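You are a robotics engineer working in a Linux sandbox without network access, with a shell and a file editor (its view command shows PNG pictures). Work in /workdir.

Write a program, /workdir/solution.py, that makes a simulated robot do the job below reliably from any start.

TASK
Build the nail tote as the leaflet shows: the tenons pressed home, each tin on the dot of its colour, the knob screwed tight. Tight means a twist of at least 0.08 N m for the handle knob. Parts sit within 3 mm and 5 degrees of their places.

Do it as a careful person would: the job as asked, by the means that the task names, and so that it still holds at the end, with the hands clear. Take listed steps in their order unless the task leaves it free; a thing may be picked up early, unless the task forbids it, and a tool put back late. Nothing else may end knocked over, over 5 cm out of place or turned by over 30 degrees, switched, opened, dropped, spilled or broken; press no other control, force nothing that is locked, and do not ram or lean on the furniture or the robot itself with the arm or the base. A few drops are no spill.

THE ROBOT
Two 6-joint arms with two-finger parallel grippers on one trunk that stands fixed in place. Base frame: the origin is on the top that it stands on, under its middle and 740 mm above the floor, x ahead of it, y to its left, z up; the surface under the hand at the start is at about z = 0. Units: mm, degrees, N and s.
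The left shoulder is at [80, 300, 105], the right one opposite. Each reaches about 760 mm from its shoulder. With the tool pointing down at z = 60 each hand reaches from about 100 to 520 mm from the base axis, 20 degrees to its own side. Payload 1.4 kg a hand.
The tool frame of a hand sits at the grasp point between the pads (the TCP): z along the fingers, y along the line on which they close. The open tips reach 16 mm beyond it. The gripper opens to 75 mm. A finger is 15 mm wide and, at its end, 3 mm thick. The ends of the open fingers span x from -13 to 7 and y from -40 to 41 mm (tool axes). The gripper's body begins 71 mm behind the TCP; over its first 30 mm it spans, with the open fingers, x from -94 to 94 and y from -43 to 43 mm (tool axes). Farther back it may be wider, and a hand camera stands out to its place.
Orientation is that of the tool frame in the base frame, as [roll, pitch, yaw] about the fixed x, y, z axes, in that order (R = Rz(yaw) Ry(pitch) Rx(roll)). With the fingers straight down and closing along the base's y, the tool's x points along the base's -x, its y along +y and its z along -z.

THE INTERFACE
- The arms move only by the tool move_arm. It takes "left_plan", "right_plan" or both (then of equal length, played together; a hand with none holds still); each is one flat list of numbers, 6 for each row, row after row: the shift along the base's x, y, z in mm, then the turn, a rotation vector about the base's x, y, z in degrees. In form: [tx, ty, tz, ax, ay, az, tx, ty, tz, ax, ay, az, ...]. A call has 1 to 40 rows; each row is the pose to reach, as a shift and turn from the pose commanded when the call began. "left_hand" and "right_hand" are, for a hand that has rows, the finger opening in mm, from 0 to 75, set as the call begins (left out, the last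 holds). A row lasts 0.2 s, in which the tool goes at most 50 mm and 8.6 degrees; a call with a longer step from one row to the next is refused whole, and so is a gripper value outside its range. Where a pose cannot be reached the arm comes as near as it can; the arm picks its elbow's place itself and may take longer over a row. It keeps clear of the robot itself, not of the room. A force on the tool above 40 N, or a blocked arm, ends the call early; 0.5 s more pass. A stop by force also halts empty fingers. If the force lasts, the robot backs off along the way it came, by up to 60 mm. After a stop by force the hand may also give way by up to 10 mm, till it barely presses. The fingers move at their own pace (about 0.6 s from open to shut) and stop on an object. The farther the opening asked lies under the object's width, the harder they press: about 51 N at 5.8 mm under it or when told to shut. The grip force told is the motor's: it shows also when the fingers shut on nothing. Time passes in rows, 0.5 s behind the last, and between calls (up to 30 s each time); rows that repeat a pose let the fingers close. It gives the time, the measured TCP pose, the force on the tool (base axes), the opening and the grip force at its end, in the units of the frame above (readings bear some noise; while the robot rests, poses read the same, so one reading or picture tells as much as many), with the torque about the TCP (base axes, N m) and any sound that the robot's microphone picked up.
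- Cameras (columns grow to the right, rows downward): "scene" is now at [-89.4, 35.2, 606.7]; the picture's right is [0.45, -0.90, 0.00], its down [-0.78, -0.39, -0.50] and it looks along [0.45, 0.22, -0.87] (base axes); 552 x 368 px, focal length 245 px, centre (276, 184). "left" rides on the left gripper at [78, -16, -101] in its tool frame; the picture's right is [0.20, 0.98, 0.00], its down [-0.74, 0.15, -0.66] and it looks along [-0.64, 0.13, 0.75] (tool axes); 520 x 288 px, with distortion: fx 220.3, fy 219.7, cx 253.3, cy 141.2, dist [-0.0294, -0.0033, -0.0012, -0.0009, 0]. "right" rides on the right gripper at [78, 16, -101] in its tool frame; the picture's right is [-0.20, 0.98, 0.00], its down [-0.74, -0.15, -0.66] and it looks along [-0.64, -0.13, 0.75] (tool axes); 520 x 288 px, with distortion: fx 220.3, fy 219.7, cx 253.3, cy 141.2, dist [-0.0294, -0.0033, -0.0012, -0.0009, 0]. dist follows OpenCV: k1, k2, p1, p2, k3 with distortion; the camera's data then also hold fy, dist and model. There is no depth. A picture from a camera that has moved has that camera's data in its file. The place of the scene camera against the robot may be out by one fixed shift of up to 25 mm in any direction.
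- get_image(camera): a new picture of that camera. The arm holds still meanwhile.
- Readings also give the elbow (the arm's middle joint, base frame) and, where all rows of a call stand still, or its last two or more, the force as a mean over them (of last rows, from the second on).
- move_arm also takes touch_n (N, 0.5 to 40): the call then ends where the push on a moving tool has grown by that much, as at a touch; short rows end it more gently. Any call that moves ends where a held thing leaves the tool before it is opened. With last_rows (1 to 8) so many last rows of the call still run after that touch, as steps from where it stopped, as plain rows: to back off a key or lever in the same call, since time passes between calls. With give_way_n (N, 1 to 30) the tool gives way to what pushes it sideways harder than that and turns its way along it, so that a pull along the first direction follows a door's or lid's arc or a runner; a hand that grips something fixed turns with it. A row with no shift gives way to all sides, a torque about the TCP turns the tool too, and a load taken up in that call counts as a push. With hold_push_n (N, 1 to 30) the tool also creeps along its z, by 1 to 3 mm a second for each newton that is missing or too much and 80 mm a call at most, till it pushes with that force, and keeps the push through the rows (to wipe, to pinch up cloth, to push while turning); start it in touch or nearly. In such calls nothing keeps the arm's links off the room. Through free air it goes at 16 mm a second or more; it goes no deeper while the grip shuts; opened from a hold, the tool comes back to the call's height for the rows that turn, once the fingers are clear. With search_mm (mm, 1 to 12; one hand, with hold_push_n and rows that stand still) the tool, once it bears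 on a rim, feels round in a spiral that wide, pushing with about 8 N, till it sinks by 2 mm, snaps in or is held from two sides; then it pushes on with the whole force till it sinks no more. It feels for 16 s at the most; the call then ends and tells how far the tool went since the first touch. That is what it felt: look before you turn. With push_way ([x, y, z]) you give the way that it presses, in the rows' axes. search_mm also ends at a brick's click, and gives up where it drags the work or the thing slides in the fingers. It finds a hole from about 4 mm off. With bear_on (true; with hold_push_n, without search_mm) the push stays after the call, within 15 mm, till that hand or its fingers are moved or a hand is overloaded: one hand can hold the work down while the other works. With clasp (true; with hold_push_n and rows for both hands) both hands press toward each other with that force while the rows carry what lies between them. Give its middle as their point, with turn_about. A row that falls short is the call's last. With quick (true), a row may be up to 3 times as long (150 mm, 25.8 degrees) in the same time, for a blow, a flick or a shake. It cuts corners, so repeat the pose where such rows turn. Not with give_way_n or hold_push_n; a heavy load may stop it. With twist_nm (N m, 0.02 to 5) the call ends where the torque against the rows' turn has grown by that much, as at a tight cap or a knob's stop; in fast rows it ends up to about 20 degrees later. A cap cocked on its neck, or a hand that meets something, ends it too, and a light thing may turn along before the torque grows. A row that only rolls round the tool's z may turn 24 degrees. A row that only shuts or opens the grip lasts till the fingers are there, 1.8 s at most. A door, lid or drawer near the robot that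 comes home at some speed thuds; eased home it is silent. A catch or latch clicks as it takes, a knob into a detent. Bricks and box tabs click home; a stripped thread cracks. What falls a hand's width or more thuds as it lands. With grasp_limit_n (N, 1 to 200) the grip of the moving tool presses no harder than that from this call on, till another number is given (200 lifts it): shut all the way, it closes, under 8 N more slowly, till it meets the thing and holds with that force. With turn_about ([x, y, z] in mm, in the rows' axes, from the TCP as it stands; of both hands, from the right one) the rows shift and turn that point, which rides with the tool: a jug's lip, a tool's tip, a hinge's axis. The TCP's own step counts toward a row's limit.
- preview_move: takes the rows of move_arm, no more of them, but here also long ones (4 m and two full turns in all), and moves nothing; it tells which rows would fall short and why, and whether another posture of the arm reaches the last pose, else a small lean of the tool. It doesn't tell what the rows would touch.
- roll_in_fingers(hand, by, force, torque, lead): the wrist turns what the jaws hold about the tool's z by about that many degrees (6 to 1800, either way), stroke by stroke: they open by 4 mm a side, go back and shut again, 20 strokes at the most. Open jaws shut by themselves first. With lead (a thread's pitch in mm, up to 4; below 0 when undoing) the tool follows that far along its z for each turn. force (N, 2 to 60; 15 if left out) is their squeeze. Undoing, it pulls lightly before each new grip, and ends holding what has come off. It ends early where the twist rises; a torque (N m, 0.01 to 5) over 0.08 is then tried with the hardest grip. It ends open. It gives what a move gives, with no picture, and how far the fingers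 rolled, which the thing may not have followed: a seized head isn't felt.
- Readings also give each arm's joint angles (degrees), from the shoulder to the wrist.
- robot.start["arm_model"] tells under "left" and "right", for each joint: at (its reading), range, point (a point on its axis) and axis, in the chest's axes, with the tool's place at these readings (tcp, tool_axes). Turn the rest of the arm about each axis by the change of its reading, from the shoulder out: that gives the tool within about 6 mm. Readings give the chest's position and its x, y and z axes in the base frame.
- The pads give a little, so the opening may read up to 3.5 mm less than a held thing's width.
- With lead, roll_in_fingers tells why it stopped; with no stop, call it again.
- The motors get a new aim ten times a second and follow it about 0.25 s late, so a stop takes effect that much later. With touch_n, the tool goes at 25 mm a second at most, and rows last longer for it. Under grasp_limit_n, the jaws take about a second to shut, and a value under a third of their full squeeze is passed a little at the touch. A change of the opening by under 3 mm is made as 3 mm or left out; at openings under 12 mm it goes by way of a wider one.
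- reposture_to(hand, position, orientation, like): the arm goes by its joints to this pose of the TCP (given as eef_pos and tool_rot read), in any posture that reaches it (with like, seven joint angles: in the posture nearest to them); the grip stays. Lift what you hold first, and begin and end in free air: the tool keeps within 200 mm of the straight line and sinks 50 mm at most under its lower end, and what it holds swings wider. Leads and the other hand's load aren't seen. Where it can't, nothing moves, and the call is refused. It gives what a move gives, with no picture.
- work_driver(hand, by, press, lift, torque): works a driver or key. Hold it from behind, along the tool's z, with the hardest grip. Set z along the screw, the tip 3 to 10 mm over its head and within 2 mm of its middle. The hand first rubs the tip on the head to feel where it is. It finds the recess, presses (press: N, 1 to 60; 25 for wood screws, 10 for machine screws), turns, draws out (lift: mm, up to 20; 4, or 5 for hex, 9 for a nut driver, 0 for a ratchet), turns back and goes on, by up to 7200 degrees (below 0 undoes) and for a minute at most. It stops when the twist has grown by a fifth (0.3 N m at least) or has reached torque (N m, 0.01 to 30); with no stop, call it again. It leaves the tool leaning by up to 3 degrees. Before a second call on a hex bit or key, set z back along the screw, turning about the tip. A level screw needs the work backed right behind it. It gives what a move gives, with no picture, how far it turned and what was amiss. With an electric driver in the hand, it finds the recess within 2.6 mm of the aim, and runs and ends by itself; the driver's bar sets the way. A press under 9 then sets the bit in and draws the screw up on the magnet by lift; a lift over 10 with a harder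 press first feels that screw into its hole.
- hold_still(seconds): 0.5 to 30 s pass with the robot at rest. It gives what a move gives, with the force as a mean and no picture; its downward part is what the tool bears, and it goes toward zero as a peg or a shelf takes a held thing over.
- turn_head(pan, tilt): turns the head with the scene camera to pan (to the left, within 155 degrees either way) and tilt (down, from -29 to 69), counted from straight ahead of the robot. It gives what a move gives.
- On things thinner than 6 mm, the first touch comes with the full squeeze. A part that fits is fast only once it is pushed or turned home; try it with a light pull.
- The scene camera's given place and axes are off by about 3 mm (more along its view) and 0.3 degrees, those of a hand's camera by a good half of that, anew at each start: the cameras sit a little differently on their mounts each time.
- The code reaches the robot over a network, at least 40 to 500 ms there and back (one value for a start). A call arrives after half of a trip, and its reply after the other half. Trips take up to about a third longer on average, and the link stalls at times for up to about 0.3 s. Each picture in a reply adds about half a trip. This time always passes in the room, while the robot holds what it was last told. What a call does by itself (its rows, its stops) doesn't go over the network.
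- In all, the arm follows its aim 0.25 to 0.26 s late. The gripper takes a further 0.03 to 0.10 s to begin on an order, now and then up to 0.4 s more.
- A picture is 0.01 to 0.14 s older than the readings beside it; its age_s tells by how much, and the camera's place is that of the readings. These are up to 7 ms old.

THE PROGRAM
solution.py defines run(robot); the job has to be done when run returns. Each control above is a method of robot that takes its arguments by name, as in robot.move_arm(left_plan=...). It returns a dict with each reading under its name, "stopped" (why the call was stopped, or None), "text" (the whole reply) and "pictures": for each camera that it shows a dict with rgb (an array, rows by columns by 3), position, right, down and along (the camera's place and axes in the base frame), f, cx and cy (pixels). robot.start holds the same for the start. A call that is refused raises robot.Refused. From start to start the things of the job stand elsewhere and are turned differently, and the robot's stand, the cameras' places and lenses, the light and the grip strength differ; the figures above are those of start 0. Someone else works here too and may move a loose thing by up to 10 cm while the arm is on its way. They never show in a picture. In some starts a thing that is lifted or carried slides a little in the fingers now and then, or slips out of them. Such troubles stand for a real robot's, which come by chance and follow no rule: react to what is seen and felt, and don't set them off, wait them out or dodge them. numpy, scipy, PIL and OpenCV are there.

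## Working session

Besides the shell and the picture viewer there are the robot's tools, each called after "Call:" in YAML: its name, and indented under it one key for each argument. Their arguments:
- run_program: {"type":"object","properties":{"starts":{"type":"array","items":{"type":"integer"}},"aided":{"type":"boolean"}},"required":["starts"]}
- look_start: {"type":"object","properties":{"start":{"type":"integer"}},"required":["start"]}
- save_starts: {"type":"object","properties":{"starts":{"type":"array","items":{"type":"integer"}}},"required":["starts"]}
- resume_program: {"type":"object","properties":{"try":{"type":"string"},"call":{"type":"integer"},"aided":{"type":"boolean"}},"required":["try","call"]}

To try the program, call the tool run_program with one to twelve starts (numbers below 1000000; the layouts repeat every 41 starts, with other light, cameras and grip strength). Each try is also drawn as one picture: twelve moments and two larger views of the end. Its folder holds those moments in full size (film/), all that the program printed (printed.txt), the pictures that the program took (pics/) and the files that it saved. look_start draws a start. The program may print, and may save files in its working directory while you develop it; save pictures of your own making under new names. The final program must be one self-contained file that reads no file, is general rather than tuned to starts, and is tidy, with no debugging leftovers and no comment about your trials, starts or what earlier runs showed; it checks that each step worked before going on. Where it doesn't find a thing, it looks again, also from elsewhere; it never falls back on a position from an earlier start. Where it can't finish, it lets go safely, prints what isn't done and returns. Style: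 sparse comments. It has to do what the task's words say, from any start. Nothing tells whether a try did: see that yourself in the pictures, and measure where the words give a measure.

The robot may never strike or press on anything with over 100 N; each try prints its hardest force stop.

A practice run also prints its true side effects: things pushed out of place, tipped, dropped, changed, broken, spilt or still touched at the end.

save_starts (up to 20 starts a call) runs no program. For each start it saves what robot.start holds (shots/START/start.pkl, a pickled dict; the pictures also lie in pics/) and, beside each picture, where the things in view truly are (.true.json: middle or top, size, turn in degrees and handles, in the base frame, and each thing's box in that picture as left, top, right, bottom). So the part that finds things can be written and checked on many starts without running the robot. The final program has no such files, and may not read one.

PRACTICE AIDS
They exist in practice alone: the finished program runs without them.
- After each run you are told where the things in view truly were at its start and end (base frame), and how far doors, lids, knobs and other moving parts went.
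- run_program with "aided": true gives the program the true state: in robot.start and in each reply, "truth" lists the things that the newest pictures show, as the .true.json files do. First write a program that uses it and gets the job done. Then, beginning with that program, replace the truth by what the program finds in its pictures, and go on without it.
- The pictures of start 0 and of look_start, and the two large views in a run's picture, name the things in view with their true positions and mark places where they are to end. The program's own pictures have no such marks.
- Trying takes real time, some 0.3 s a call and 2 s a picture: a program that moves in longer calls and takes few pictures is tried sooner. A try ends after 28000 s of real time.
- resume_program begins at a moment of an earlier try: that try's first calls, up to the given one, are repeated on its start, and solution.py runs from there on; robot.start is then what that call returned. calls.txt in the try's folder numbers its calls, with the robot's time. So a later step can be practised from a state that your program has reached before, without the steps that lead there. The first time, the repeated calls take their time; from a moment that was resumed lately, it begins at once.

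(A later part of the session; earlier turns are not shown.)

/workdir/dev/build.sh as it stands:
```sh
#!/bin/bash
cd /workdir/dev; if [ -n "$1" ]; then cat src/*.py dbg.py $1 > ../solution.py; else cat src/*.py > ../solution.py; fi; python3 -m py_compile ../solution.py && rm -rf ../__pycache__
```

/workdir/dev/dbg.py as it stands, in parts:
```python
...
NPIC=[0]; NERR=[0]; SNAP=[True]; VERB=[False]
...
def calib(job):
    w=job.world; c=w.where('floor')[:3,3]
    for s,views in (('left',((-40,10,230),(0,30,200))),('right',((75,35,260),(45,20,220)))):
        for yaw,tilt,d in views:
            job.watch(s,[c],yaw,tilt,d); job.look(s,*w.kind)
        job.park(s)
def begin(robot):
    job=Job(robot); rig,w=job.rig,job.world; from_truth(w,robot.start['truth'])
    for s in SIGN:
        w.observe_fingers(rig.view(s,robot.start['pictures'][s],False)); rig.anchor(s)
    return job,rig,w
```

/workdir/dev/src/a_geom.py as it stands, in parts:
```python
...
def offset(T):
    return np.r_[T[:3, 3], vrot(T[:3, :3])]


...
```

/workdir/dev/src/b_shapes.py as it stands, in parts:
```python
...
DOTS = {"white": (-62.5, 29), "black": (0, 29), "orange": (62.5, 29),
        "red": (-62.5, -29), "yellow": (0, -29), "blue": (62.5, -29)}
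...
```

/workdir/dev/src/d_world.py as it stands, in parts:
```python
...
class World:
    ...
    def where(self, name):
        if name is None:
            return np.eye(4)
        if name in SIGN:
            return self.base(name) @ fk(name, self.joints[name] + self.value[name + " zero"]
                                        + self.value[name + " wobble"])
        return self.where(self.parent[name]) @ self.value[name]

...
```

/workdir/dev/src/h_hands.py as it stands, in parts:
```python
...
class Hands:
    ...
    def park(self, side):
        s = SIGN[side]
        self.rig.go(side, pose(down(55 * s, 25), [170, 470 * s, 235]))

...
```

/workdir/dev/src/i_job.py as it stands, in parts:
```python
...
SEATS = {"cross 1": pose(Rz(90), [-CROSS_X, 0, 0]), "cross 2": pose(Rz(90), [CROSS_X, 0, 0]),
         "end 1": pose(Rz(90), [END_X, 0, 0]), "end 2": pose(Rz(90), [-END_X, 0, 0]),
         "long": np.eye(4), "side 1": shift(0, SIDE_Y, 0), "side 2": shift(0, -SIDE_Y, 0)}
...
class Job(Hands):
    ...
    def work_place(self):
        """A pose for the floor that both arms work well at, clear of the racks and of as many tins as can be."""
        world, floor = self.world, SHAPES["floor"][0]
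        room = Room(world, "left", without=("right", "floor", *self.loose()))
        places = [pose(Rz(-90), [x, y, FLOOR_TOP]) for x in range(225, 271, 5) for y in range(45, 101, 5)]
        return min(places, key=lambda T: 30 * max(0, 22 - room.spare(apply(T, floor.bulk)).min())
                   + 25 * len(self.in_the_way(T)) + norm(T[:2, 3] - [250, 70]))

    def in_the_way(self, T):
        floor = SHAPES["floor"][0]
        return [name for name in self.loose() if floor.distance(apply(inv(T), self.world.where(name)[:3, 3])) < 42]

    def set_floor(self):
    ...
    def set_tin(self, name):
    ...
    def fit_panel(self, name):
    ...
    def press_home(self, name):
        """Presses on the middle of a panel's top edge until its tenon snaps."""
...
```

```bash
cd /workdir/dev; cat src/h_hands.py src/i_job.py
```

```text
# ---------------------------------------------------------------- looking, picking up and putting down

UP = np.array([0.0, 0.0, 1.0])
TURNS = range(0, 360, 15)
WIDTH = {"floor": 54, "cross": 8, "end": 12, "long": 8, "side": 8, "rod": 16, "tin": 40, "knob": 28}


def raised(T, height):
    return shift(0, 0, height) @ T


class Grasp:
    """A tool pose in a thing's frame, the openings to take and to let go, and the rise that frees the fingers."""

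    def __init__(self, R, at, openings, rise, cost=0.0):
        self.G, self.openings, self.cost = pose(R, at), openings, cost
        way = unit(UP - R[:, 2])
        self.out = pose(p=way * rise / way[2] @ R)


def round_grasps(kind, tilts=(0, 10, 20, 30, 42, -10, -20)):
    """Fingertips on the top of a tin or on the foot of the knob."""
    out = []
    for tilt in tilts:
        R, sunk = down(0, tilt), 7 * np.cos(np.radians(tilt)) + 6 * abs(np.sin(np.radians(tilt)))
        at = UP * (sunk + (43.5 if kind == "tin" else 3)) - R @ [-1.5, 0, 9]
        out.append(Grasp(R, at, (WIDTH[kind] + 22, WIDTH[kind] + 9), 30, abs(tilt) / 15))
    return out


class Plan:
    """Which hand takes a thing how, and the turns about the thing's upright at the pick and at the goal."""

    def __init__(self, score, side, grasp, turn_from, turn_to):
        self.score, self.side, self.grasp = score, side, grasp
        self.turn_from, self.turn_to = pose(Rz(turn_from)), pose(Rz(turn_to))


class Hands:
    def __init__(self, robot):
        self.rig = Rig(robot)
        self.world = self.rig.world

    def look(self, camera, *loose):
        """Takes a picture and fits to it the tote, the racked and held things, and these loose ones."""
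        world = self.world
        names = [name for name in world.kind if world.parent[name] or name in ("floor", *loose)]
        surprises = [name for name in names if world.parent[name] in (None, *SIGN)]
        return world.observe(self.rig.view(camera), names, surprises)

    def park(self, side):
        s = SIGN[side]
        self.rig.go(side, pose(down(55 * s, 25), [170, 470 * s, 235]))

    def go(self, side, T, **options):
        try:
            self.rig.go(side, T, **options)
        except Blocked:
            self.park(OTHER[side])
            self.rig.go(side, T, **options)

    def watch(self, side, keys, yaw, tilt=35, distance=200.0):
        """Brings a hand's camera to where it sees these points, as near to the given view as can be."""
        world, keys = self.world, np.array(keys, float)
        room, mount = Room(world, side, 75), world.mount[side]
        ray = mount[:3, :3] @ unit(np.array([0, -0.3, 1]))
        balls, solids, best = Room.arm_balls(world, OTHER[side]), world.solids(), (np.inf, None)
        options = itertools.product(range(-90, 91, 15), range(-45, 31, 15), (1, 1.25, 1.55, 1.9))
        for cost, turn, lean, scale in sorted((abs(a) / 20 + abs(b) / 15 + 4 * (c - 1), a, b, c) for a, b, c in options):
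            if cost > best[0]:
                break
            R = down(yaw + turn, tilt + lean)
            eye = keys.mean(0) - R @ ray * distance * scale
            T = pose(R, eye - R @ mount[:3, 3])
            if room.ease([T]) > 14:
                way = unit(keys - eye)
                hidden = (norm(np.cross(way[:, None], balls[:, :3] - eye)) < balls[:, 3]).any(1)
                for _, prism, frame in solids:
                    hidden |= prism.hides(apply(inv(frame), eye), apply(inv(frame), keys - 12 * way))
                best = min(best, (cost + 10 * hidden.mean(), T), key=lambda b: b[0])
        if best[1] is None:
            raise Blocked(f"the {side} camera finds no view")
        self.rig.go(side, best[1], 75)

    def plan(self, name, grasps, goal, turns, lift, sides=SIGN):
        """The best way to take a thing from where it is to the goal, lifting it by so much at both."""
        world, best = self.world, Plan(-np.inf, None, None, 0, 0)
        for side in sides:
            rooms = {opening: Room(world, side, opening, (name, OTHER[side]), False)
                     for opening in {opening for grasp in grasps for opening in grasp.openings}}
            for grasp in sorted(grasps, key=lambda g: g.cost):
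                cost = grasp.cost + 0.5 * list(sides).index(side)
                found = []
                for T, height, opening in zip((world.where(name), goal), lift, grasp.openings):
                    if min([12] + [ease for ease, _ in found]) - cost > best.score:
                        found.append(max((self.ease(rooms[opening], T @ pose(Rz(turn)), grasp, height), turn)
                                         for turn in turns))
                if len(found) == 2 and min(found)[0] - cost > best.score:
                    best = Plan(min(found)[0] - cost, side, grasp, found[0][1], found[1][1])
        return best

    @staticmethod
    def ease(room, T, grasp, lift):
        T = T @ grasp.G
        poses = [T, blend(T, T @ grasp.out, 0.5), T @ grasp.out, raised(T, lift)]
        return min(room.ease(poses), 12) - abs(room.joints(T)[5]) / 200

    def pick(self, name, plan, lift):
        world, rig, side, grasp = self.world, self.rig, plan.side, plan.grasp
        kind = world.kind[name]

        def tool():
            return world.where(name) @ plan.turn_from @ grasp.G

        self.go(side, tool() @ grasp.out, opening=grasp.openings[0])
        for _ in range(3):
            self.look(side, name)
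            if norm(rig.miss(side, tool() @ grasp.out)[:2]) < 1.2:
                break
            rig.settle(side, tool() @ grasp.out, 1.0, tries=2)
        rig.line(side, tool(), 12)
        rig.settle(side, tool(), 1.0, tries=2)
        width = rig.grip(side, 0)
        if not WIDTH[kind] - 4 < width < WIDTH[kind] + 2.5:
            self.release(plan)
            raise Trouble(f"the {name} is not in the fingers")
        self.attach(name, side, plan)
        rig.line(side, raised(world.where(side), lift), 14)

    def attach(self, name, side, plan):
        """The pads have centred the thing and squared it."""
        world = self.world
        T = world.where(name) @ (np.eye(4) if world.kind[name] == "floor" else plan.turn_from)
        G = plan.grasp.G if world.kind[name] != "floor" else plan.turn_from @ plan.grasp.G
        error = offset(inv(world.where(side)) @ T @ G) * [1, 0, 1, 0, 1, 0]
        world.put(name, nudge(error) @ inv(G), np.zeros(6), side)
        world.doubt_in_hand(name, [0.8, 0.25, 0.8, 0.4, 0.8, 0.4])

    def release(self, plan):
        rig, side = self.rig, plan.side
        rig.relax(side)
        rig.grip(side, plan.grasp.openings[1])
        rig.line(side, self.world.where(side) @ plan.grasp.out, 14)

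    def put_down(self, name, plan, goal, lift):
        """Sets a held thing down on the table."""
        world, rig, side = self.world, self.rig, plan.side

        def tool(height):
            return raised(goal @ plan.turn_to, height) @ inv(world.value[name])

        self.go(side, tool(lift))
        self.look(side)
        rig.line(side, tool(5), 14)
        rig.line(side, tool(-2), 4)
        rig.relax(side)
        T = world.where(name)
        world.put(name, pose(Rz(heading(T[:, 0])), [*T[:2, 3], goal[2, 3]]), [2, 2, 0.1, 0.1, 0.1, 1])
        self.release(plan)
        self.look(side, name)

    def free_spots(self, name, reserved):
        """Places on the table for a tin or the knob, clear of all things and of the reserved floor pose."""
        room = Room(self.world, "left", without=(name, "right"))
        spots = np.array([[x, y, 10] for x in range(140, 381, 20) for y in range(-240, 241, 20)], float)
        spare = np.minimum(room.spare(spots), SHAPES["floor"][0].distance(apply(inv(reserved), spots)) - 10)
        cost = norm(spots[:, :2] - [210, -150]) - 3 * np.minimum(spare, 80)
        return [shift(*spots[k, :2], 0) for k in np.argsort(cost) if spare[k] > 50]

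    def move_aside(self, name, reserved, then=None):
        """Takes a tin or the knob to a free spot; with then, to one from which that finds a plan."""
        world, start = self.world, self.world.value[name]
        for spot in self.free_spots(name, reserved)[:60:3]:
            plan = self.plan(name, round_grasps(world.kind[name]), spot, TURNS, (65, 65), ("right", "left"))
            world.value[name] = spot
            good = plan.score > 0 and (then is None or then().score > 0)
            world.value[name] = start
            if good:
                self.pick(name, plan, 65)
                return self.put_down(name, plan, spot, 65)
        raise Trouble(f"there is no way to move the {name}")


# ---------------------------------------------------------------- the job

SEATS = {"cross 1": pose(Rz(90), [-CROSS_X, 0, 0]), "cross 2": pose(Rz(90), [CROSS_X, 0, 0]),
         "end 1": pose(Rz(90), [END_X, 0, 0]), "end 2": pose(Rz(90), [-END_X, 0, 0]),
         "long": np.eye(4), "side 1": shift(0, SIDE_Y, 0), "side 2": shift(0, -SIDE_Y, 0)}
MOUTH = {"cross": 12, "end": 12, "long": 40, "side": 40}
LOWEST = {"cross": 0, "end": 0, "long": 13, "side": 0}


def panel_grasps(kind):
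    height, rise = {"cross": (35, 31), "end": (130, 48)}.get(kind, (39, 27))
    places = {"cross": (-20, 20, -40, 40, 46), "end": (0,), "long": (-50, -55, -60), "side": (-12, -6, 0, 8, -55, -70)}
    return [Grasp(down(0, tilt), [x, 0, height], (WIDTH[kind] + 13,) * 2, rise, abs(tilt) / 12 + abs(x) / 20)
            for x in places[kind] for tilt in (0, 8, 15, 22, 30, 40, -8, -15)]


class Job(Hands):
    def loose(self):
        return [name for name in (*DOTS, "knob") if self.world.parent[name] is None]

    def work_place(self):
        """A pose for the floor that both arms work well at, clear of the racks and of as many tins as can be."""
        world, floor = self.world, SHAPES["floor"][0]
        room = Room(world, "left", without=("right", "floor", *self.loose()))
        places = [pose(Rz(-90), [x, y, FLOOR_TOP]) for x in range(225, 271, 5) for y in range(45, 101, 5)]
        return min(places, key=lambda T: 30 * max(0, 22 - room.spare(apply(T, floor.bulk)).min())
                   + 25 * len(self.in_the_way(T)) + norm(T[:2, 3] - [250, 70]))

    def in_the_way(self, T):
        floor = SHAPES["floor"][0]
        return [name for name in self.loose() if floor.distance(apply(inv(T), self.world.where(name)[:3, 3])) < 42]

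    def set_floor(self):
        world, place = self.world, self.work_place()
        for name in self.in_the_way(place):
            self.move_aside(name, place)
        grasps = [Grasp(down(yaw, tilt), [0, 0, 7 + tilt / 8], (57.5, 58), 20, tilt / 5)
                  for yaw in (90, 270) for tilt in (0, 10, 20)]
        plan = self.plan("floor", grasps, place, (0,), (75, 75))
        self.pick("floor", plan, 75)
        self.put_down("floor", plan, place, 75)

    def plan_tin(self, name):
        goal = self.world.where("floor") @ shift(*DOTS[name], 0)
        return self.plan(name, round_grasps("tin"), goal, TURNS, (65, 68), ("right", "left"))

    def set_tin(self, name):
        world, rig = self.world, self.rig
        if self.plan_tin(name).score < 0:
            self.move_aside(name, world.where("floor"), lambda: self.plan_tin(name))
        plan = self.plan_tin(name)
        side, seat = plan.side, shift(*DOTS[name], 0) @ plan.turn_to
        print("  tin", side, round(plan.score, 1), plan.grasp.cost * 15)
        self.pick(name, plan, 65)
        self.go(side, self.tool_for(name, raised(seat, 68)))
        self.look(side)
        foot = world.value[name][:3, 3]
        rig.settle(side, self.tool_for(name, raised(seat, 62)), 1.5, foot, (1, 1, 0.1, 0.5, 0.5, 0.1), 3)
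        rig.line(side, self.tool_for(name, raised(seat, 6)), 10)
        for _ in range(3):
            self.look(side)
            foot = world.value[name][:3, 3]
            if rig.settle(side, self.tool_for(name, raised(seat, 4)), 0.9, foot, (1, 1, 0.2, 0.4, 0.4, 0.1), 3):
                break
        a = offset(inv(seat) @ self.in_tote(name))
        rig.line(side, self.tool_for(name, raised(seat, -1.5)), 4)
        rig.relax(side)
        b = offset(inv(seat) @ self.in_tote(name))
        world.put(name, shift(*self.in_tote(name)[:2, 3], 0), [1.5, 1.5, 0.1, 0.1, 0.1, 0], "floor")
        self.release(plan)
        self.look(side)
        print("  set", a, b, world.value[name][:2, 3] - DOTS[name])

    def plan_panel(self, name):
        kind = self.world.kind[name]
        goal = raised(self.world.where("floor") @ SEATS[name], LOWEST[kind])
        return self.plan(name, panel_grasps(kind), goal, (0, 180), (30, MOUTH[kind] + 12 - LOWEST[kind]))

    def tool_for(self, name, T):
        """The tool pose that brings a held thing to a pose in the tote's frame."""
        return self.world.where("floor") @ T @ inv(self.world.value[name])

    def in_tote(self, name):
        return inv(self.world.where("floor")) @ self.world.where(name)

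    def look_both(self, side):
        self.look(side)
        self.look(OTHER[side])

    def fit_panel(self, name):
        world, rig = self.world, self.rig
        kind, plan = world.kind[name], self.plan_panel(name)
        side, seat, mouth = plan.side, SEATS[name] @ plan.turn_to, MOUTH[kind]
        self.pick(name, plan, 30)
        self.go(side, self.tool_for(name, raised(seat, mouth + 22) @ pose(Rz(35 * (kind == "long")))))
        keys = apply(world.where("floor") @ seat, [[x, 0, mouth - 8] for x in (-60, -30, 0, 30, 60)])
        self.watch(OTHER[side], keys, (75 if mouth < 20 else 45) * SIGN[side])
        world.unsettle(name, 1.0)
        self.look_both(side)
        if not (self.enter_tenon if mouth < 20 else self.enter_notches)(name, side, seat):
            raise Trouble(f"the {name} does not go in")
        world.put(name, seat, [0.2, 0.2, 0.8, 0.4, 0.4, 0.3], "floor")
        self.release(plan)
        world.unsettle("floor", 1.5)
        self.look_both(side)

    def enter_tenon(self, name, side, seat):
        """Dips one corner of the tenon into the slot, pushes it into the slot's corner and rights the panel."""
        world, rig, half = self.world, self.rig, WIDTH[self.world.kind[name]] / 2
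        room = Room(world, side, without=(name, "floor"), loaded=False)

        def tipped(signs, along, across, height, nod, lean):
            corner = np.array([30, half, -12]) * signs
            T = pose(Ry(nod * signs[0]) @ Rx(-lean * signs[1]), np.array([30 - along, half - across, height]) * signs)
            return self.tool_for(name, seat @ T @ shift(*-corner))

        inset = 1 + 0.45 * half
        stages = [(0, (4, inset, 4, 6, 8), (0, 0, 0)), (3, (4, inset, -0.8, 6, 8), (0, 0, -2)),
                  (3, (4, 0, -2, 6, 8), (0, 2.6, -2)), (4, (4, 0, -2.5, 6, 0), (0, 1, -1)),
                  (3, (0, 0, -3, 6, 0), (1.3, 0, -0.5)), (5, (0, 0, -8, 0, 0), (1.3, 0, -3)),
                  (3, (0, 0, -11, 0, 0), (0, 0, -4))]
        grip = inv(world.value[name])[0, 3]
        corners = sorted((-min(room.ease([tipped((a, b, 1), *stages[0][1])]), 8) - a * grip / 30, (a, b, 1))
                         for a in (1, -1) for b in (1, -1))
        corners = [signs for cost, signs in corners if cost < 0] or [corners[0][1]]
        for _, signs in zip(range(7), itertools.cycle(corners)):
            corner = np.array([30, half, -12]) * signs
            rig.line(side, tipped(signs, 4, inset, 7, 6, 8), 12)
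            self.look_both(side)
            tip = apply(world.value[name], corner)
            rig.settle(side, tipped(signs, *stages[0][1]), 1.3, tip, (0.7, 0.7, 0.5, 0.5, 0.5, 1), 3)
            axes, log = (world.where("floor") @ seat)[:3, :3] * signs, []
            for k, ((_, a, push_a), (rows, b, push_b)) in enumerate(zip(stages, stages[1:])):
                shares = (np.arange(rows) + 1)[:, None] / rows
                rig.guide(side, [tipped(signs, *v) for v in a + shares * np.subtract(b, a)],
                          (push_a + shares * np.subtract(push_b, push_a)) @ axes.T, tip)
                depth = -apply(self.in_tote(name), corner)[2]
                log.append(depth)
                if k == 2 and depth < 1.0:
                    break
            rig.relax(side)
            print("  tenon", signs, np.array(log), offset(inv(seat) @ self.in_tote(name)))
            if self.in_tote(name)[2, 3] < 5.5:
                return True
            rig.line(side, raised(world.where(side), 8 + max(depth, 0)), 8)
            world.unsettle("floor", 1.5)
            world.unsettle(name, 1.0)
        return False

    def enter_notches(self, name, side, seat):
        """Lowers a board into its notches; where it is held up, it is set right again and wriggled."""
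        world, rig, lowest = self.world, self.rig, LOWEST[self.world.kind[name]]
        hover = 44
        for attempt in range(7):
            rig.line(side, self.tool_for(name, raised(seat, hover)), 10)
            self.look_both(side)
            middle = world.value[name][:3, 3]
            rig.settle(side, self.tool_for(name, raised(seat, hover)), 0.8, middle, (1, 1, 0.2, 0.5, 0.5, 1.5), 4)
            log = [offset(inv(seat) @ self.in_tote(name))]
            for goal in (33, 13, -2):
                if max(goal, lowest - 2) < hover - 4:
                    rig.line(side, self.tool_for(name, raised(seat, max(goal, lowest - 2))), 6)
                    if self.in_tote(name)[2, 3] > max(goal, lowest - 2) + 4:
                        break
            height = self.in_tote(name)[2, 3]
            print("  notch", log[0], offset(inv(seat) @ self.in_tote(name)))
            if height < lowest + 3.5:
                return True
            hover = height + 4
            world.unsettle("floor", 0.7)
            world.unsettle(name, 1.0)
        return False

    def press_home(self, name):
        """Presses on the middle of a panel's top edge until its tenon snaps."""
        world, rig, tall = self.world, self.rig, self.world.kind[name] == "end"
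        opening = 6 if tall else 24
        grasps = [Grasp(down(yaw, tilt), UP * (154 if tall else 40) - 16 * down(yaw, tilt)[:, 2], (opening, opening),
                        14, tilt / 10) for yaw in (TURNS if tall else (90, 270)) for tilt in (0, 10, 20, 30)]
        plan = self.plan(name, grasps, world.where(name), (0,), (14, 14))
        side = plan.side
        self.go(side, raised(world.where(name) @ plan.grasp.G, 15), opening=opening)
        self.look(side)
        T = world.where(name) @ plan.grasp.G
        rig.settle(side, raised(T, 15), 1.2, (0, 0, 16), tries=3)
        rig.line(side, raised(T, -3), 8)
        for force in (12, 17, 22, 27):
            snapped = "snap" in rig.press(side, -force * UP, (0, 0, 16), 3)["text"]
            if snapped:
                break
        rig.relax(side)
        rig.line(side, raised(T, 15), 12)
        print("  press", name, force, snapped)
        return snapped
```

```bash
cd /workdir/dev; cat dbg.py ex7.py ex10.py lib.py k4.py k7.py k9.py fake.py; python3 k4.py
```

```text
# ---- development helpers
import pickle, time
np.set_printoptions(precision=1,suppress=True,linewidth=200)
NPIC=[0]; NERR=[0]; SNAP=[True]; VERB=[False]
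def notes(r): return [l for l in r['text'].split('\n') if l and not l.startswith(('left_','right_','chest','head','clock','left joints','right joints'))]
def snap(w,v,names,tag=''):
    k=2; im=cv2.resize(v.rgb,None,fx=k,fy=k,interpolation=cv2.INTER_CUBIC)
    for o in w.outlines(v,names).values():
        for u in v.pixel(o.points): cv2.circle(im,(int((u[0]+.5)*k),int((u[1]+.5)*k)),0,(0,255,255),-1)
    cv2.imwrite('o%03d_%s.jpg'%(NPIC[0],v.camera[0]),(im if v.camera=='scene' else im[::-1,::-1])[...,::-1],[1,90])
_observe=World.observe
def observe(self,view,names,*a,**k):
    r=_observe(self,view,names,*a,**k); NPIC[0]+=1
    if SNAP[0]: snap(self,view,names)
    if VERB[0] or not r: print('  see',NPIC[0],view.camera[0],' '.join('%s %.2f'%(n.replace(' ',''),v) for n,v in r.items()))
    return r
World.observe=observe
_take=Rig.take
def take(self,reply):
    if reply.get('stopped') or ('heard' in reply['text'] and 'heard: snap' not in reply['text']) or 'reach' in reply['text'] or 'short' in reply['text']: 
        NERR[0]+=1; print('  !! t=%.0f'%reply['clock'],reply.get('stopped') or '',[n.replace('out of reach, approached as far as the arm can','')[:160] for n in notes(reply)])
        if NERR[0]>25: raise SystemError
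    return _take(self,reply)
Rig.take=take
def from_truth(w,truth,sig=1.5):
    for t in truth:
        n=t['name']; c=np.array(t['centre']); s=[sig,sig,.1,.1,.1,sig]
        if n=='tote floor': w.put('floor',pose(Rz(t['yaw']),c+[0,0,7]),s,kind='floor')
        elif n=='long divider':
            w.put('racks',shift(c[0],c[1],0),[sig,sig,.1,.05,.05,.3])
            for m,T in RACKED.items(): w.put(m,T,[1,.7,.3,1.5,.1,.4],'racks',m.split()[0])
        elif n.endswith('tin'): w.put(n.split()[0],pose(p=c-[0,0,29]),s,kind='tin')
        elif n=='handle knob': w.put('knob',pose(p=c-[0,0,11]),s,kind='knob')
def calib(job):
    w=job.world; c=w.where('floor')[:3,3]
    for s,views in (('left',((-40,10,230),(0,30,200))),('right',((75,35,260),(45,20,220)))):
        for yaw,tilt,d in views:
            job.watch(s,[c],yaw,tilt,d); job.look(s,*w.kind)
        job.park(s)
def begin(robot):
    job=Job(robot); rig,w=job.rig,job.world; from_truth(w,robot.start['truth'])
    for s in SIGN:
        w.observe_fingers(rig.view(s,robot.start['pictures'][s],False)); rig.anchor(s)
    return job,rig,w
def run(robot):
    job,rig,w=begin(robot); calib(job)
    for n in SEATS:
        print('==',n,'pic',NPIC[0],'t',rig.reply['clock'])
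        job.fit_panel(n)
        if n[0] in 'ce': job.press_home(n)
    job.park('left'); job.park('right')
import re
def run(robot):
    job,rig,w=begin(robot); rng=np.random.default_rng(1); data=[]
    job.park('left')
    for k in range(9):
        job.park('left')
        while True:
            T=pose(down(rng.uniform(20,120),rng.uniform(10,70)),[rng.uniform(180,300),rng.uniform(-120,0),rng.uniform(130,220)])
            if Room(w,'right',75).ease([T])>12: break
        rig.go('right',T,[75,20][k%2]); qr=rig.arms['right'].q.copy(); n=0
        rig.go('left',pose(down(-40,20),[330,170,200]),20)
        arm=rig.arms['left']; S=arm.command
        while n<16:
            R=down(rng.uniform(-110,30),rng.uniform(-10,40)); goal=T[:3,3]+rng.normal(size=3)*[70,40,50]; d=unit(np.array([rng.normal()*.6,1,rng.normal()*.3]))
            P=[pose(R,goal+d*(240-6*i)) for i in range(40)]
            if min(slack(ik('left',p)) for p in P[:30:3])<2: continue
            n+=1
            rows=[np.r_[p[:3,3]-S[:3,3],vrot(p[:3,:3]@S[:3,:3].T)] for p in P]
            try: r=robot.preview_move(left_plan=[float(v) for v in np.ravel(rows)])
            except Exception as e: print(e); continue
            t=r['text'] if isinstance(r,dict) else str(r)
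            if k==0 and n<3: print(t[:500])
            data.append((qr,rig.arms['right'].opening,[ik('left',p) for p in P],t))
    pickle.dump(data,open('prev.pkl','wb'))
import glob,os,pickle,json,time
_d=os.path.dirname(os.path.abspath(__file__))
exec(compile(''.join(open(f).read() for f in sorted(glob.glob(_d+'/src/*.py'))),'all.py','exec'))
np.set_printoptions(precision=2,suppress=True,linewidth=200)
def loadpic(f):
    d=json.load(open(f.replace('.png','.json'))); d['rgb']=cv2.imread(f)[...,::-1].copy(); return View(f.split('_')[-1][:-4],d)
def overlay(w,v,names,k=2,mask=True):
    im=cv2.resize(v.rgb,None,fx=k,fy=k,interpolation=cv2.INTER_CUBIC)
    if mask:
        for c in cv2.findContours(cv2.resize(v.free,None,fx=k,fy=k,interpolation=0),cv2.RETR_LIST,cv2.CHAIN_APPROX_NONE)[0]: cv2.polylines(im,[c],True,(255,0,255))
    for o in w.outlines(v,names).values():
        for u in v.pixel(o.points): cv2.circle(im,(int((u[0]+.5)*k),int((u[1]+.5)*k)),1 if k>2 else 0,(0,255,255),-1)
    return im if v.camera=='scene' else im[::-1,::-1]
def save(ims,cols=2,out='/tmp/a.png'):
    w=max(i.shape[1] for i in ims); h=max(i.shape[0] for i in ims); M=np.zeros((h*((len(ims)+cols-1)//cols),w*cols,3),np.uint8)
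    for k,i in enumerate(ims): M[h*(k//cols):h*(k//cols)+i.shape[0],w*(k%cols):w*(k%cols)+i.shape[1]]=i
    cv2.imwrite(out,M[...,::-1])
def readpose(d,side):
    r,p,y=d[side+'_tool_rot']; return pose(Rz(y)@Ry(p)@Rx(r),d[side+'_eef_pos'])
def from_truth(w,truth,sig=.5):
    cnt={}
    for t in truth:
        n=t['name']; c=np.array(t['centre']); s=[sig,sig,.1,.1,.1,sig]
        def num(k): cnt[k]=cnt.get(k,0)+1; return '%s %d'%(k,cnt[k])
        if n=='tote floor': w.put('floor',pose(Rz(t['yaw']),c+[0,0,7]),s,kind='floor')
        elif n=='long divider': w.put('long',pose(Rz(t['yaw']),c-[0,0,20]),s,kind='long')
        elif n=='tote side': w.put(num('side'),pose(Rz(t['yaw']),c-[0,0,20]),s,kind='side')
        elif n=='cross divider': w.put(num('cross'),pose(Rz(t['yaw']+90),c-[0,0,14]),s,kind='cross')
        elif n=='tote end': w.put(num('end'),pose(Rz(t['yaw']+90),c-[0,0,71]),s,kind='end')
        elif n=='handle rod': w.put('rod',pose(Rz(-90),c),[1,1,1,.1,.5,.5],kind='rod')
        elif n.endswith('tin'): w.put(n.split()[0],pose(p=c-[0,0,29]),s,kind='tin')
        elif n=='handle knob': w.put('knob',pose(p=c-[0,0,11]),s,kind='knob')
from lib import *
st=pickle.load(open('../shots/3/start.pkl','rb')); print(st.keys())
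import glob
rows=[]
for n in range(30):
    th={}
    for f in glob.glob(f'../shots/{n}/pics/*.true.json'):
        for t in json.load(open(f))['things']: th[(t['name'],tuple(t['centre']))]=t
    d={}
    for (nm,c),t in th.items(): d.setdefault(nm,[]).append(t)
    L=d['long divider'][0]['centre']; F=d['tote floor'][0]
    print(n,'K',(int(L[0]-125),int(L[1])),'F',[int(v) for v in F['centre'][:2]],int(F['yaw']),' '.join('%s(%d,%d)'%(k[:2],*v[0]['centre'][:2]) for k,v in d.items() if 'tin' in k or 'knob' in k),len(th))
from lib import *
class R: pass
def mk(K,F):
    r=R(); r.start=pickle.load(open('../shots/3/start.pkl','rb')); j=Job(r); w=j.world
    w.put('racks',shift(K[0]+125,K[1],0),np.zeros(6))
    for n,T in RACKED.items(): w.put(n,T,np.zeros(6),'racks',n.split()[0])
    w.put('floor',pose(Rz(F[2]),[F[0],F[1],14]),np.zeros(6),kind='floor'); return j
if __name__=='__main__':
  for K in ((210,90),(210,140),(260,-10),(260,140),(310,-10),(310,40),(310,240)):
    j=mk(K,(232,55,-90)); w=j.world; t=time.time(); out=[]
    for n in SEATS:
        p=j.plan_panel(n)
        out.append('%s %.1f %s x%d t%d'%(n[0]+n[-1],p.score+p.grasp.cost,p.side[0],p.grasp.G[0,3],round(np.degrees(np.arcsin(p.grasp.G[0,2])))))
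        w.put(n,SEATS[n],np.zeros(6),'floor')
    print(K,' | '.join(out),'%.1fs'%(time.time()-t))
from k7 import *
for F in ((225,45,-90),(250,70,-90),(270,100,-90),(270,45,-90),(225,100,-90)):
    j=mk((310,90),F); w=j.world
    for n in SEATS: w.put(n,SEATS[n],np.zeros(6),'floor')
    for n in DOTS: w.put(n,shift(*DOTS[n],0),np.zeros(6),'floor','tin')
    out=[]; t=time.time()
    for n in DOTS:
        for s in SIGN:
            p=j.plan(n,round_grasps('tin'),w.where(n),TURNS,(68,68),(s,))
            out.append('%s%s %4.1f t%3d y%4d'%(n[:3],s[0].upper(),p.score+p.grasp.cost,round(np.degrees(np.arcsin(p.grasp.G[0,2]))),heading(p.turn_to[:,0]) -90))
    print(F,'%.1f'%(time.time()-t)); print(' | '.join(out[::2])); print(' | '.join(out[1::2]))
import sys,pickle,numpy as np
sys.path.insert(0,'/workdir')
import solution as S
from scipy.spatial.transform import Rotation as Rot
class R:
    def __init__(s,n): s.start=pickle.load(open(f'/workdir/shots/{n}/start.pkl','rb')); s.start['truth']=[]; s.d=dict(s.start)
    def move_arm(s,**kw):
        d=dict(s.d)
        for n in ('left','right'):
            if n+'_plan' in kw:
                r=np.array(kw[n+'_plan']).reshape(-1,6); assert len(r)<=40
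                d[n+'_eef_pos']=list(np.array(d[n+'_eef_pos'])+r[-1,:3])
                d[n+'_tool_rot']=list(Rot.from_matrix(S.rotv(r[-1,3:])@S.rpy(d[n+'_tool_rot'])).as_euler('xyz',degrees=True))
        s.d=d; return d
    def __getattr__(s,k): return lambda *a,**kw: s.d
S.run(R(int(sys.argv[1])))
dict_keys(['stopped', 'text', 'clock', 'left_eef_pos', 'left_tool_rot', 'left_ft_force', 'left_ft_torque', 'left_gripper_width', 'left_grip_force', 'left_joint angles', 'left_elbow', 'right_eef_pos', 'right_tool_rot', 'right_ft_force', 'right_ft_torque', 'right_gripper_width', 'right_grip_force', 'right_joint angles', 'right_elbow', 'chest position', 'chest axes', 'head pan, tilt', 'pictures', 'arm_model'])
0 K (210, 90) F [210, 120] -90 re(83,18) ye(91,168) bl(350,-83) wh(211,-56) bl(86,-154) or(215,-147) ha(209,-220) 16
1 K (310, 90) F [322, 139] -94 re(455,-103) ye(385,-62) bl(452,-193) wh(230,-38) bl(89,41) or(301,-96) ha(123,161) 16
2 K (210, 140) F [207, 190] -88 re(87,1) ye(280,9) bl(196,-186) wh(200,-28) bl(398,-127) or(320,-151) ha(206,34) 16
3 K (260, 40) F [260, 70] -90 re(400,-234) ye(264,-120) bl(329,-109) wh(126,-45) bl(329,-195) or(171,-226) ha(134,156) 16
4 K (310, 40) F [213, 55] -17 re(384,156) ye(404,-141) bl(537,-195) wh(231,-214) bl(441,-213) or(306,-213) ha(233,-95) 16
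5 K (310, -10) F [316, 14] -88 re(256,-164) ye(252,-256) bl(482,-299) wh(127,42) bl(177,-294) or(72,-110) ha(396,-200) 16
6 K (310, 140) F [324, 159] -91 re(250,-69) ye(115,12) bl(139,-145) wh(37,127) bl(376,-67) or(577,-92) ha(398,-127) 16
7 K (310, 140) F [257, 167] -112 re(403,-86) ye(290,-99) bl(533,-122) wh(378,-15) bl(280,-181) or(64,97) ha(186,-11) 16
8 K (310, 40) F [254, 69] -33 re(428,-101) ye(410,-202) bl(487,-245) wh(344,-103) bl(235,-154) or(157,-191) ha(343,-214) 16
9 K (310, 140) F [255, 212] 176 re(322,13) ye(212,55) bl(121,58) wh(490,-157) bl(374,-199) or(363,-95) ha(412,13) 16
10 K (260, 90) F [249, 142] -85 re(258,-47) ye(244,-268) bl(92,-52) wh(65,86) bl(185,-103) or(507,-154) ha(108,155) 16
11 K (310, 40) F [231, 85] 162 re(165,-297) ye(285,-174) bl(508,-272) wh(133,-94) bl(323,-322) or(454,-184) ha(207,-66) 16
12 K (260, 140) F [265, 190] -95 re(115,105) ye(144,-6) bl(138,-185) wh(300,11) bl(398,-80) or(210,-34) ha(221,-144) 16
13 K (310, 40) F [220, 87] 147 re(466,-166) ye(189,-277) bl(260,-268) wh(488,-273) bl(374,-230) or(272,-185) ha(129,-113) 16
14 K (310, 140) F [260, 211] 6 re(75,108) ye(284,-37) bl(427,-101) wh(318,-111) bl(415,7) or(169,-103) ha(315,-185) 16
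15 K (310, 240) F [250, 284] 0 re(316,128) ye(452,45) bl(378,-95) wh(74,66) bl(237,120) or(292,31) ha(11,190) 16
16 K (310, 140) F [307, 186] -98 re(487,-111) ye(116,120) bl(152,44) wh(366,6) bl(305,-61) or(188,-79) ha(140,-162) 16
17 K (260, 90) F [195, 103] 168 re(240,-227) ye(84,-62) bl(494,-159) wh(101,-181) bl(354,-51) or(263,-141) ha(397,-198) 16
18 K (310, 140) F [264, 201] -13 re(440,-103) ye(543,-94) bl(128,30) wh(375,-46) bl(221,-142) or(268,-30) ha(305,58) 16
19 K (260, 140) F [264, 139] -96 re(443,-23) ye(12,-95) bl(214,-76) wh(411,-98) bl(544,-87) or(169,-146) ha(118,99) 16
20 K (260, 90) F [262, 134] -94 re(194,-40) ye(591,-152) bl(317,-49) wh(413,-151) bl(55,111) or(4,-119) ha(215,-217) 16
21 K (260, 40) F [274, 71] -83 re(490,-231) ye(112,71) bl(405,-179) wh(181,-118) bl(328,-128) or(206,-199) ha(139,-25) 16
22 K (260, -10) F [194, 54] 13 re(172,-235) ye(305,-326) bl(477,-246) wh(238,-132) bl(375,-206) or(135,-99) ha(272,-206) 16
23 K (260, 90) F [253, 123] -80 re(331,-175) ye(89,155) bl(444,-234) wh(120,18) bl(279,-43) or(333,-262) ha(350,-41) 16
24 K (260, 40) F [179, 100] 3 re(508,-219) ye(128,-63) bl(212,-47) wh(319,-87) bl(212,-287) or(371,-164) ha(140,-130) 16
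25 K (310, 240) F [310, 270] -90 re(466,75) ye(160,348) bl(272,68) wh(359,75) bl(351,-89) or(142,153) ha(38,172) 16
26 K (310, 140) F [312, 145] -90 re(500,-93) ye(337,-55) bl(169,-6) wh(127,182) bl(421,-23) or(358,-140) ha(241,-107) 16
27 K (310, 240) F [240, 275] -94 re(502,-28) ye(223,93) bl(435,10) wh(370,107) bl(76,107) or(239,-44) ha(409,-53) 16
28 K (310, 40) F [199, 79] -163 re(331,-88) ye(364,-329) bl(259,-110) wh(304,-184) bl(507,-250) or(153,-266) ha(79,-80) 16
29 K (260, 90) F [260, 130] -99 re(338,-168) ye(421,-143) bl(93,-71) wh(300,-60) bl(87,-158) or(84,78) ha(184,-54) 16
```

View /workdir/start0/pics/000_scene.png

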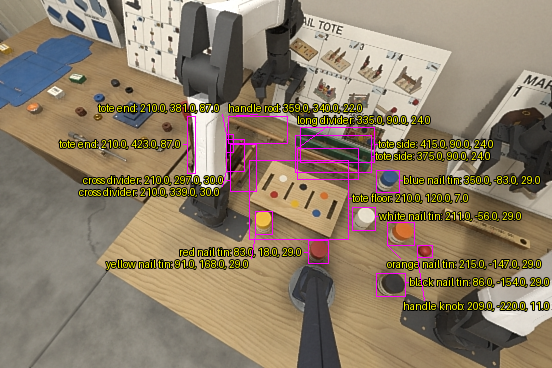

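```bash
cd /workdir/dev; cat > ex11.py <<'E'
def run(robot):
    job,rig,w=begin(robot); calib(job)
    print('floor',offset(w.where('floor')),'->',offset(job.work_place()),job.in_the_way(job.work_place()))
    job.set_floor()
    print('floor',offset(w.where('floor')),'pic',NPIC[0])
    for n in SEATS:
        print('==',n,'pic',NPIC[0],'t',rig.reply['clock'])
        job.fit_panel(n)
        if n[0] in 'ce': job.press_home(n)
    for n in DOTS:
        print('==',n,'pic',NPIC[0],'t',rig.reply['clock'])
        job.set_tin(n)
    job.park('left'); job.park('right')
E
./build.sh ex11.py
```

```text
(no output)
```

Call:
run_program:
  starts: [4,0]
  aided: true

```text
start 4: the program crashed; ended at 45 s after 24 calls; force stops 0; side effects: none; picture: runs/016_start4/film.png
truly, at the start (base frame, mm): tote floor middle [213.0, 55.0, 7.0], turned -17.0 degrees; long divider middle [435.0, 40.0, 24.0], turned -90.0 degrees; tote side middle [475.0, 40.0, 24.0], turned -90.0 degrees; tote side middle [515.0, 40.0, 24.0], turned -90.0 degrees; red nail tin middle [384.0, 156.0, 29.0], turned 2.0 degrees; yellow nail tin middle [404.0, -141.0, 29.0], turned -38.0 degrees; blue nail tin middle [537.0, -195.0, 29.0], turned -147.0 degrees; white nail tin middle [231.0, -214.0, 29.0], turned -125.0 degrees; black nail tin middle [441.0, -213.0, 29.0], turned -58.0 degrees; orange nail tin middle [306.0, -213.0, 29.0], turned -165.0 degrees; handle rod middle [459.0, 290.0, 22.0], turned 0.0 degrees; cross divider middle [310.0, 247.0, 30.0], turned -90.0 degrees; cross divider middle [310.0, 289.0, 30.0], turned -90.0 degrees; tote end middle [310.0, 331.0, 87.0], turned -90.0 degrees; tote end middle [310.0, 373.0, 87.0], turned -90.0 degrees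; handle knob middle [233.0, -95.0, 11.0], turned 145.0 degrees
truly, at the end (base frame, mm): tote floor middle [213.0, 59.0, 7.0], turned -16.0 degrees; long divider middle [435.0, 40.0, 24.0], turned -90.0 degrees; tote side middle [475.0, 40.0, 24.0], turned -90.0 degrees; tote side middle [515.0, 40.0, 24.0], turned -90.0 degrees; red nail tin middle [384.0, 156.0, 29.0], turned 2.0 degrees; yellow nail tin middle [404.0, -141.0, 29.0], turned -38.0 degrees; white nail tin middle [231.0, -214.0, 29.0], turned -125.0 degrees; black nail tin middle [441.0, -213.0, 29.0], turned -58.0 degrees; orange nail tin middle [306.0, -213.0, 29.0], turned -165.0 degrees; handle rod middle [459.0, 290.0, 22.0], turned 0.0 degrees; cross divider middle [310.0, 247.0, 30.0], turned -90.0 degrees; cross divider middle [310.0, 289.0, 30.0], turned -90.0 degrees; tote end middle [310.0, 331.0, 87.0], turned -90.0 degrees; tote end middle [310.0, 373.0, 87.0], turned -90.0 degrees; handle knob middle [233.0, -95.0, 11.0], turned 145.0 degrees; leather grip middle [350.0, 560.0, 10.0], turned -90.0 degrees
floor [215.   55.2  14.   -0.1  -0.  -15.8] -> [250.  70.  14.   0.   0. -90.] []
  !! t=44 stopped in row 7 (right hand): the held thing left the tool; the commanded pose is now the measured one ['stopped in row 7 (right hand): the held thing left the tool; the commanded pose is now the measured one']
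Traceback (most recent call last):
  File "solution.py", line 1435, in run
    job.set_floor()
    ~~~~~~~~~~~~~^^
  File "solution.py", line 1230, in set_floor
    self.pick("floor", plan, 75)
    ~~~~~~~~~^^^^^^^^^^^^^^^^^^^
  File "solution.py", line 1135, in pick
    rig.line(side, raised(world.where(side), lift), 14)
    ~~~~~~~~^^^^^^^^^^^^^^^^^^^^^^^^^^^^^^^^^^^^^^^^^^^
  File "solution.py", line 935, in line
    return self.follow(side, path, opening, **options)
           ~~~~~~~~~~~^^^^^^^^^^^^^^^^^^^^^^^^^^^^^^^^
  File "solution.py", line 916, in follow
    reply = self.send(side, arm.lead(path), opening, **options)
  File "solution.py", line 895, in send
    raise Trouble(reply["stopped"])
<run_path>.Trouble: stopped in row 7 (right hand): the held thing left the tool; the commanded pose is now the measured one

start 0: the program crashed; ended at 639 s after 398 calls; force stops 0; side effects: none; picture: runs/016_start0/film.png
truly, at the start (base frame, mm): tote floor middle [210.0, 120.0, 7.0], turned -90.0 degrees; long divider middle [335.0, 90.0, 24.0], turned -90.0 degrees; tote side middle [375.0, 90.0, 24.0], turned -90.0 degrees; tote side middle [415.0, 90.0, 24.0], turned -90.0 degrees; red nail tin middle [83.0, 18.0, 29.0], turned 103.0 degrees; yellow nail tin middle [91.0, 168.0, 29.0], turned -138.0 degrees; blue nail tin middle [350.0, -83.0, 29.0], turned 155.0 degrees; white nail tin middle [211.0, -56.0, 29.0], turned 26.0 degrees; black nail tin middle [86.0, -154.0, 29.0], turned -18.0 degrees; orange nail tin middle [215.0, -147.0, 29.0], turned 33.0 degrees; handle rod middle [359.0, 340.0, 22.0], turned 0.0 degrees; cross divider middle [210.0, 297.0, 30.0], turned -90.0 degrees; cross divider middle [210.0, 339.0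, 30.0], turned -90.0 degrees; tote end middle [210.0, 381.0, 87.0], turned -90.0 degrees; tote end middle [210.0, 423.0, 87.0], turned -90.0 degrees; handle knob middle [209.0, -220.0, 11.0], turned -140.0 degrees
truly, at the end (base frame, mm): tote floor middle [222.0, 83.0, 7.0], turned -89.0 degrees; long divider middle [222.0, 83.0, 34.0], turned -89.0 degrees; tote side middle [281.0, 84.0, 34.0], turned -89.0 degrees; tote side middle [164.0, 83.0, 34.0], turned -89.0 degrees; red nail tin middle [193.0, 146.0, 43.0], turned -32.0 degrees; yellow nail tin middle [91.0, 168.0, 29.0], turned -138.0 degrees; blue nail tin middle [350.0, -83.0, 29.0], turned 155.0 degrees; white nail tin middle [251.0, 146.0, 43.0], turned -168.0 degrees; black nail tin middle [250.0, 83.0, 43.0], turned -19.0 degrees; orange nail tin middle [252.0, 22.0, 43.0], turned 48.0 degrees; handle rod middle [359.0, 340.0, 22.0], turned 0.0 degrees; cross divider middle [222.0, 114.0, 28.0], turned -89.0 degrees; cross divider middle [222.0, 52.0, 28.0], turned -89.0 degrees; tote end middle [223.0, -13.0, 85.0], turned -89.0 degrees; tote end middle [221.0, 179.0, 85.0], turned -89.0 degrees; handle knob middle [209.0, -220.0, 11.0], turned -140.0 degrees
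9.0
  tenon (1, 1, 1) [ 1.   3.8  2.7  2.1 12.2 11.4] [ 0.4  2.9  1.1  1.  -0.3  0.4]
  press cross 2 17 True
== end 1 pic 29 t 201.2
  tenon (1, 1, 1) [4.4 5.5 5.4 5.6 2.1 2.7] [ 9.2  8.5  9.5  0.9 -1.5  0.1]
  tenon (-1, 1, 1) [ 0.6  4.8  6.2  6.   9.8 10. ] [-3.5  5.7  2.1  0.8  0.4 -0.6]
  press end 1 17 True
== end 2 pic 41 t 283.3
  tenon (-1, -1, 1) [ 2.6  4.4  3.2  2.6  9.2 10.4] [-1.8 -1.6  1.6 -0.6  0.2  0.6]
  press end 2 17 True
== long pic 49 t 335.4
  notch [ 0.1 -0.1 44.5  0.2 -0.2  0.2] [ 0.4 -0.1 10.6  0.   0.1 -0.3]
== side 1 pic 56 t 379.2
  notch [-0.3  0.4 43.9  0.2  0.3  0.2] [ 1.   1.5 -0.   0.4 -0.5 -0.2]
== side 2 pic 64 t 413.4
  notch [ 0.4 -0.3 41.7 -0.   0.3 -0.1] [0.3 1.1 0.1 0.1 0.  0.2]
== white pic 71 t 458.3
  tin right 1.1 20.0
  set [ 0.7  0.3  4.3  0.2 -0.3 -0.3] [-0.8  0.2  0.3  0.4 -0.1  0.1] [ 0.3 -0. ]
== black pic 78 t 513.4
  tin right 2.9 20.0
  set [ 0.2  0.2  5.6  0.4 -0.3 -3.5] [ 0.1  1.   0.4  0.2 -0.2  0.1] [ 0.4 -1.7]
== orange pic 85 t 554.5
  tin right 2.2 10.0
  set [0.5 0.4 0.9 0.2 0.3 0.1] [ 1.8  0.9 -0.1  0.3 -0.4 -0.3] [-2.   0.1]
== red pic 91 t 591.5
  tin left 1.6 10.0
  set [-0.3  0.4  4.3 -0.2 -0.2 -0.1] [ 0.1 -0.  -0.2 -0.2 -0.   0.5] [-0.5 -0.1]
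== yellow pic 96 t 630.9
  tin right 3.0 20.0
Traceback (most recent call last):
  File "solution.py", line 1064, in go
    self.rig.go(side, T, **options)
    ~~~~~~~~~~~^^^^^^^^^^^^^^^^^^^^
  File "solution.py", line 943, in go
    raise Blocked(f"the {side} arm cannot stand there")
<run_path>.Blocked: the right arm cannot stand there

During handling of the above exception, another exception occurred:

Traceback (most recent call last):
  File "solution.py", line 1443, in run
    job.set_tin(n)
    ~~~~~~~~~~~^^^
  File "solution.py", line 1244, in set_tin
    self.pick(name, plan, 65)
    ~~~~~~~~~^^^^^^^^^^^^^^^^
  File "solution.py", line 1122, in pick
    self.go(side, tool() @ grasp.out, opening=grasp.openings[0])
    ~~~~~~~^^^^^^^^^^^^^^^^^^^^^^^^^^^^^^^^^^^^^^^^^^^^^^^^^^^^^
  File "solution.py", line 1067, in go
    self.rig.go(side, T, **options)
    ~~~~~~~~~~~^^^^^^^^^^^^^^^^^^^^
  File "solution.py", line 943, in go
    raise Blocked(f"the {side} arm cannot stand there")
<run_path>.Blocked: the right arm cannot stand there
```

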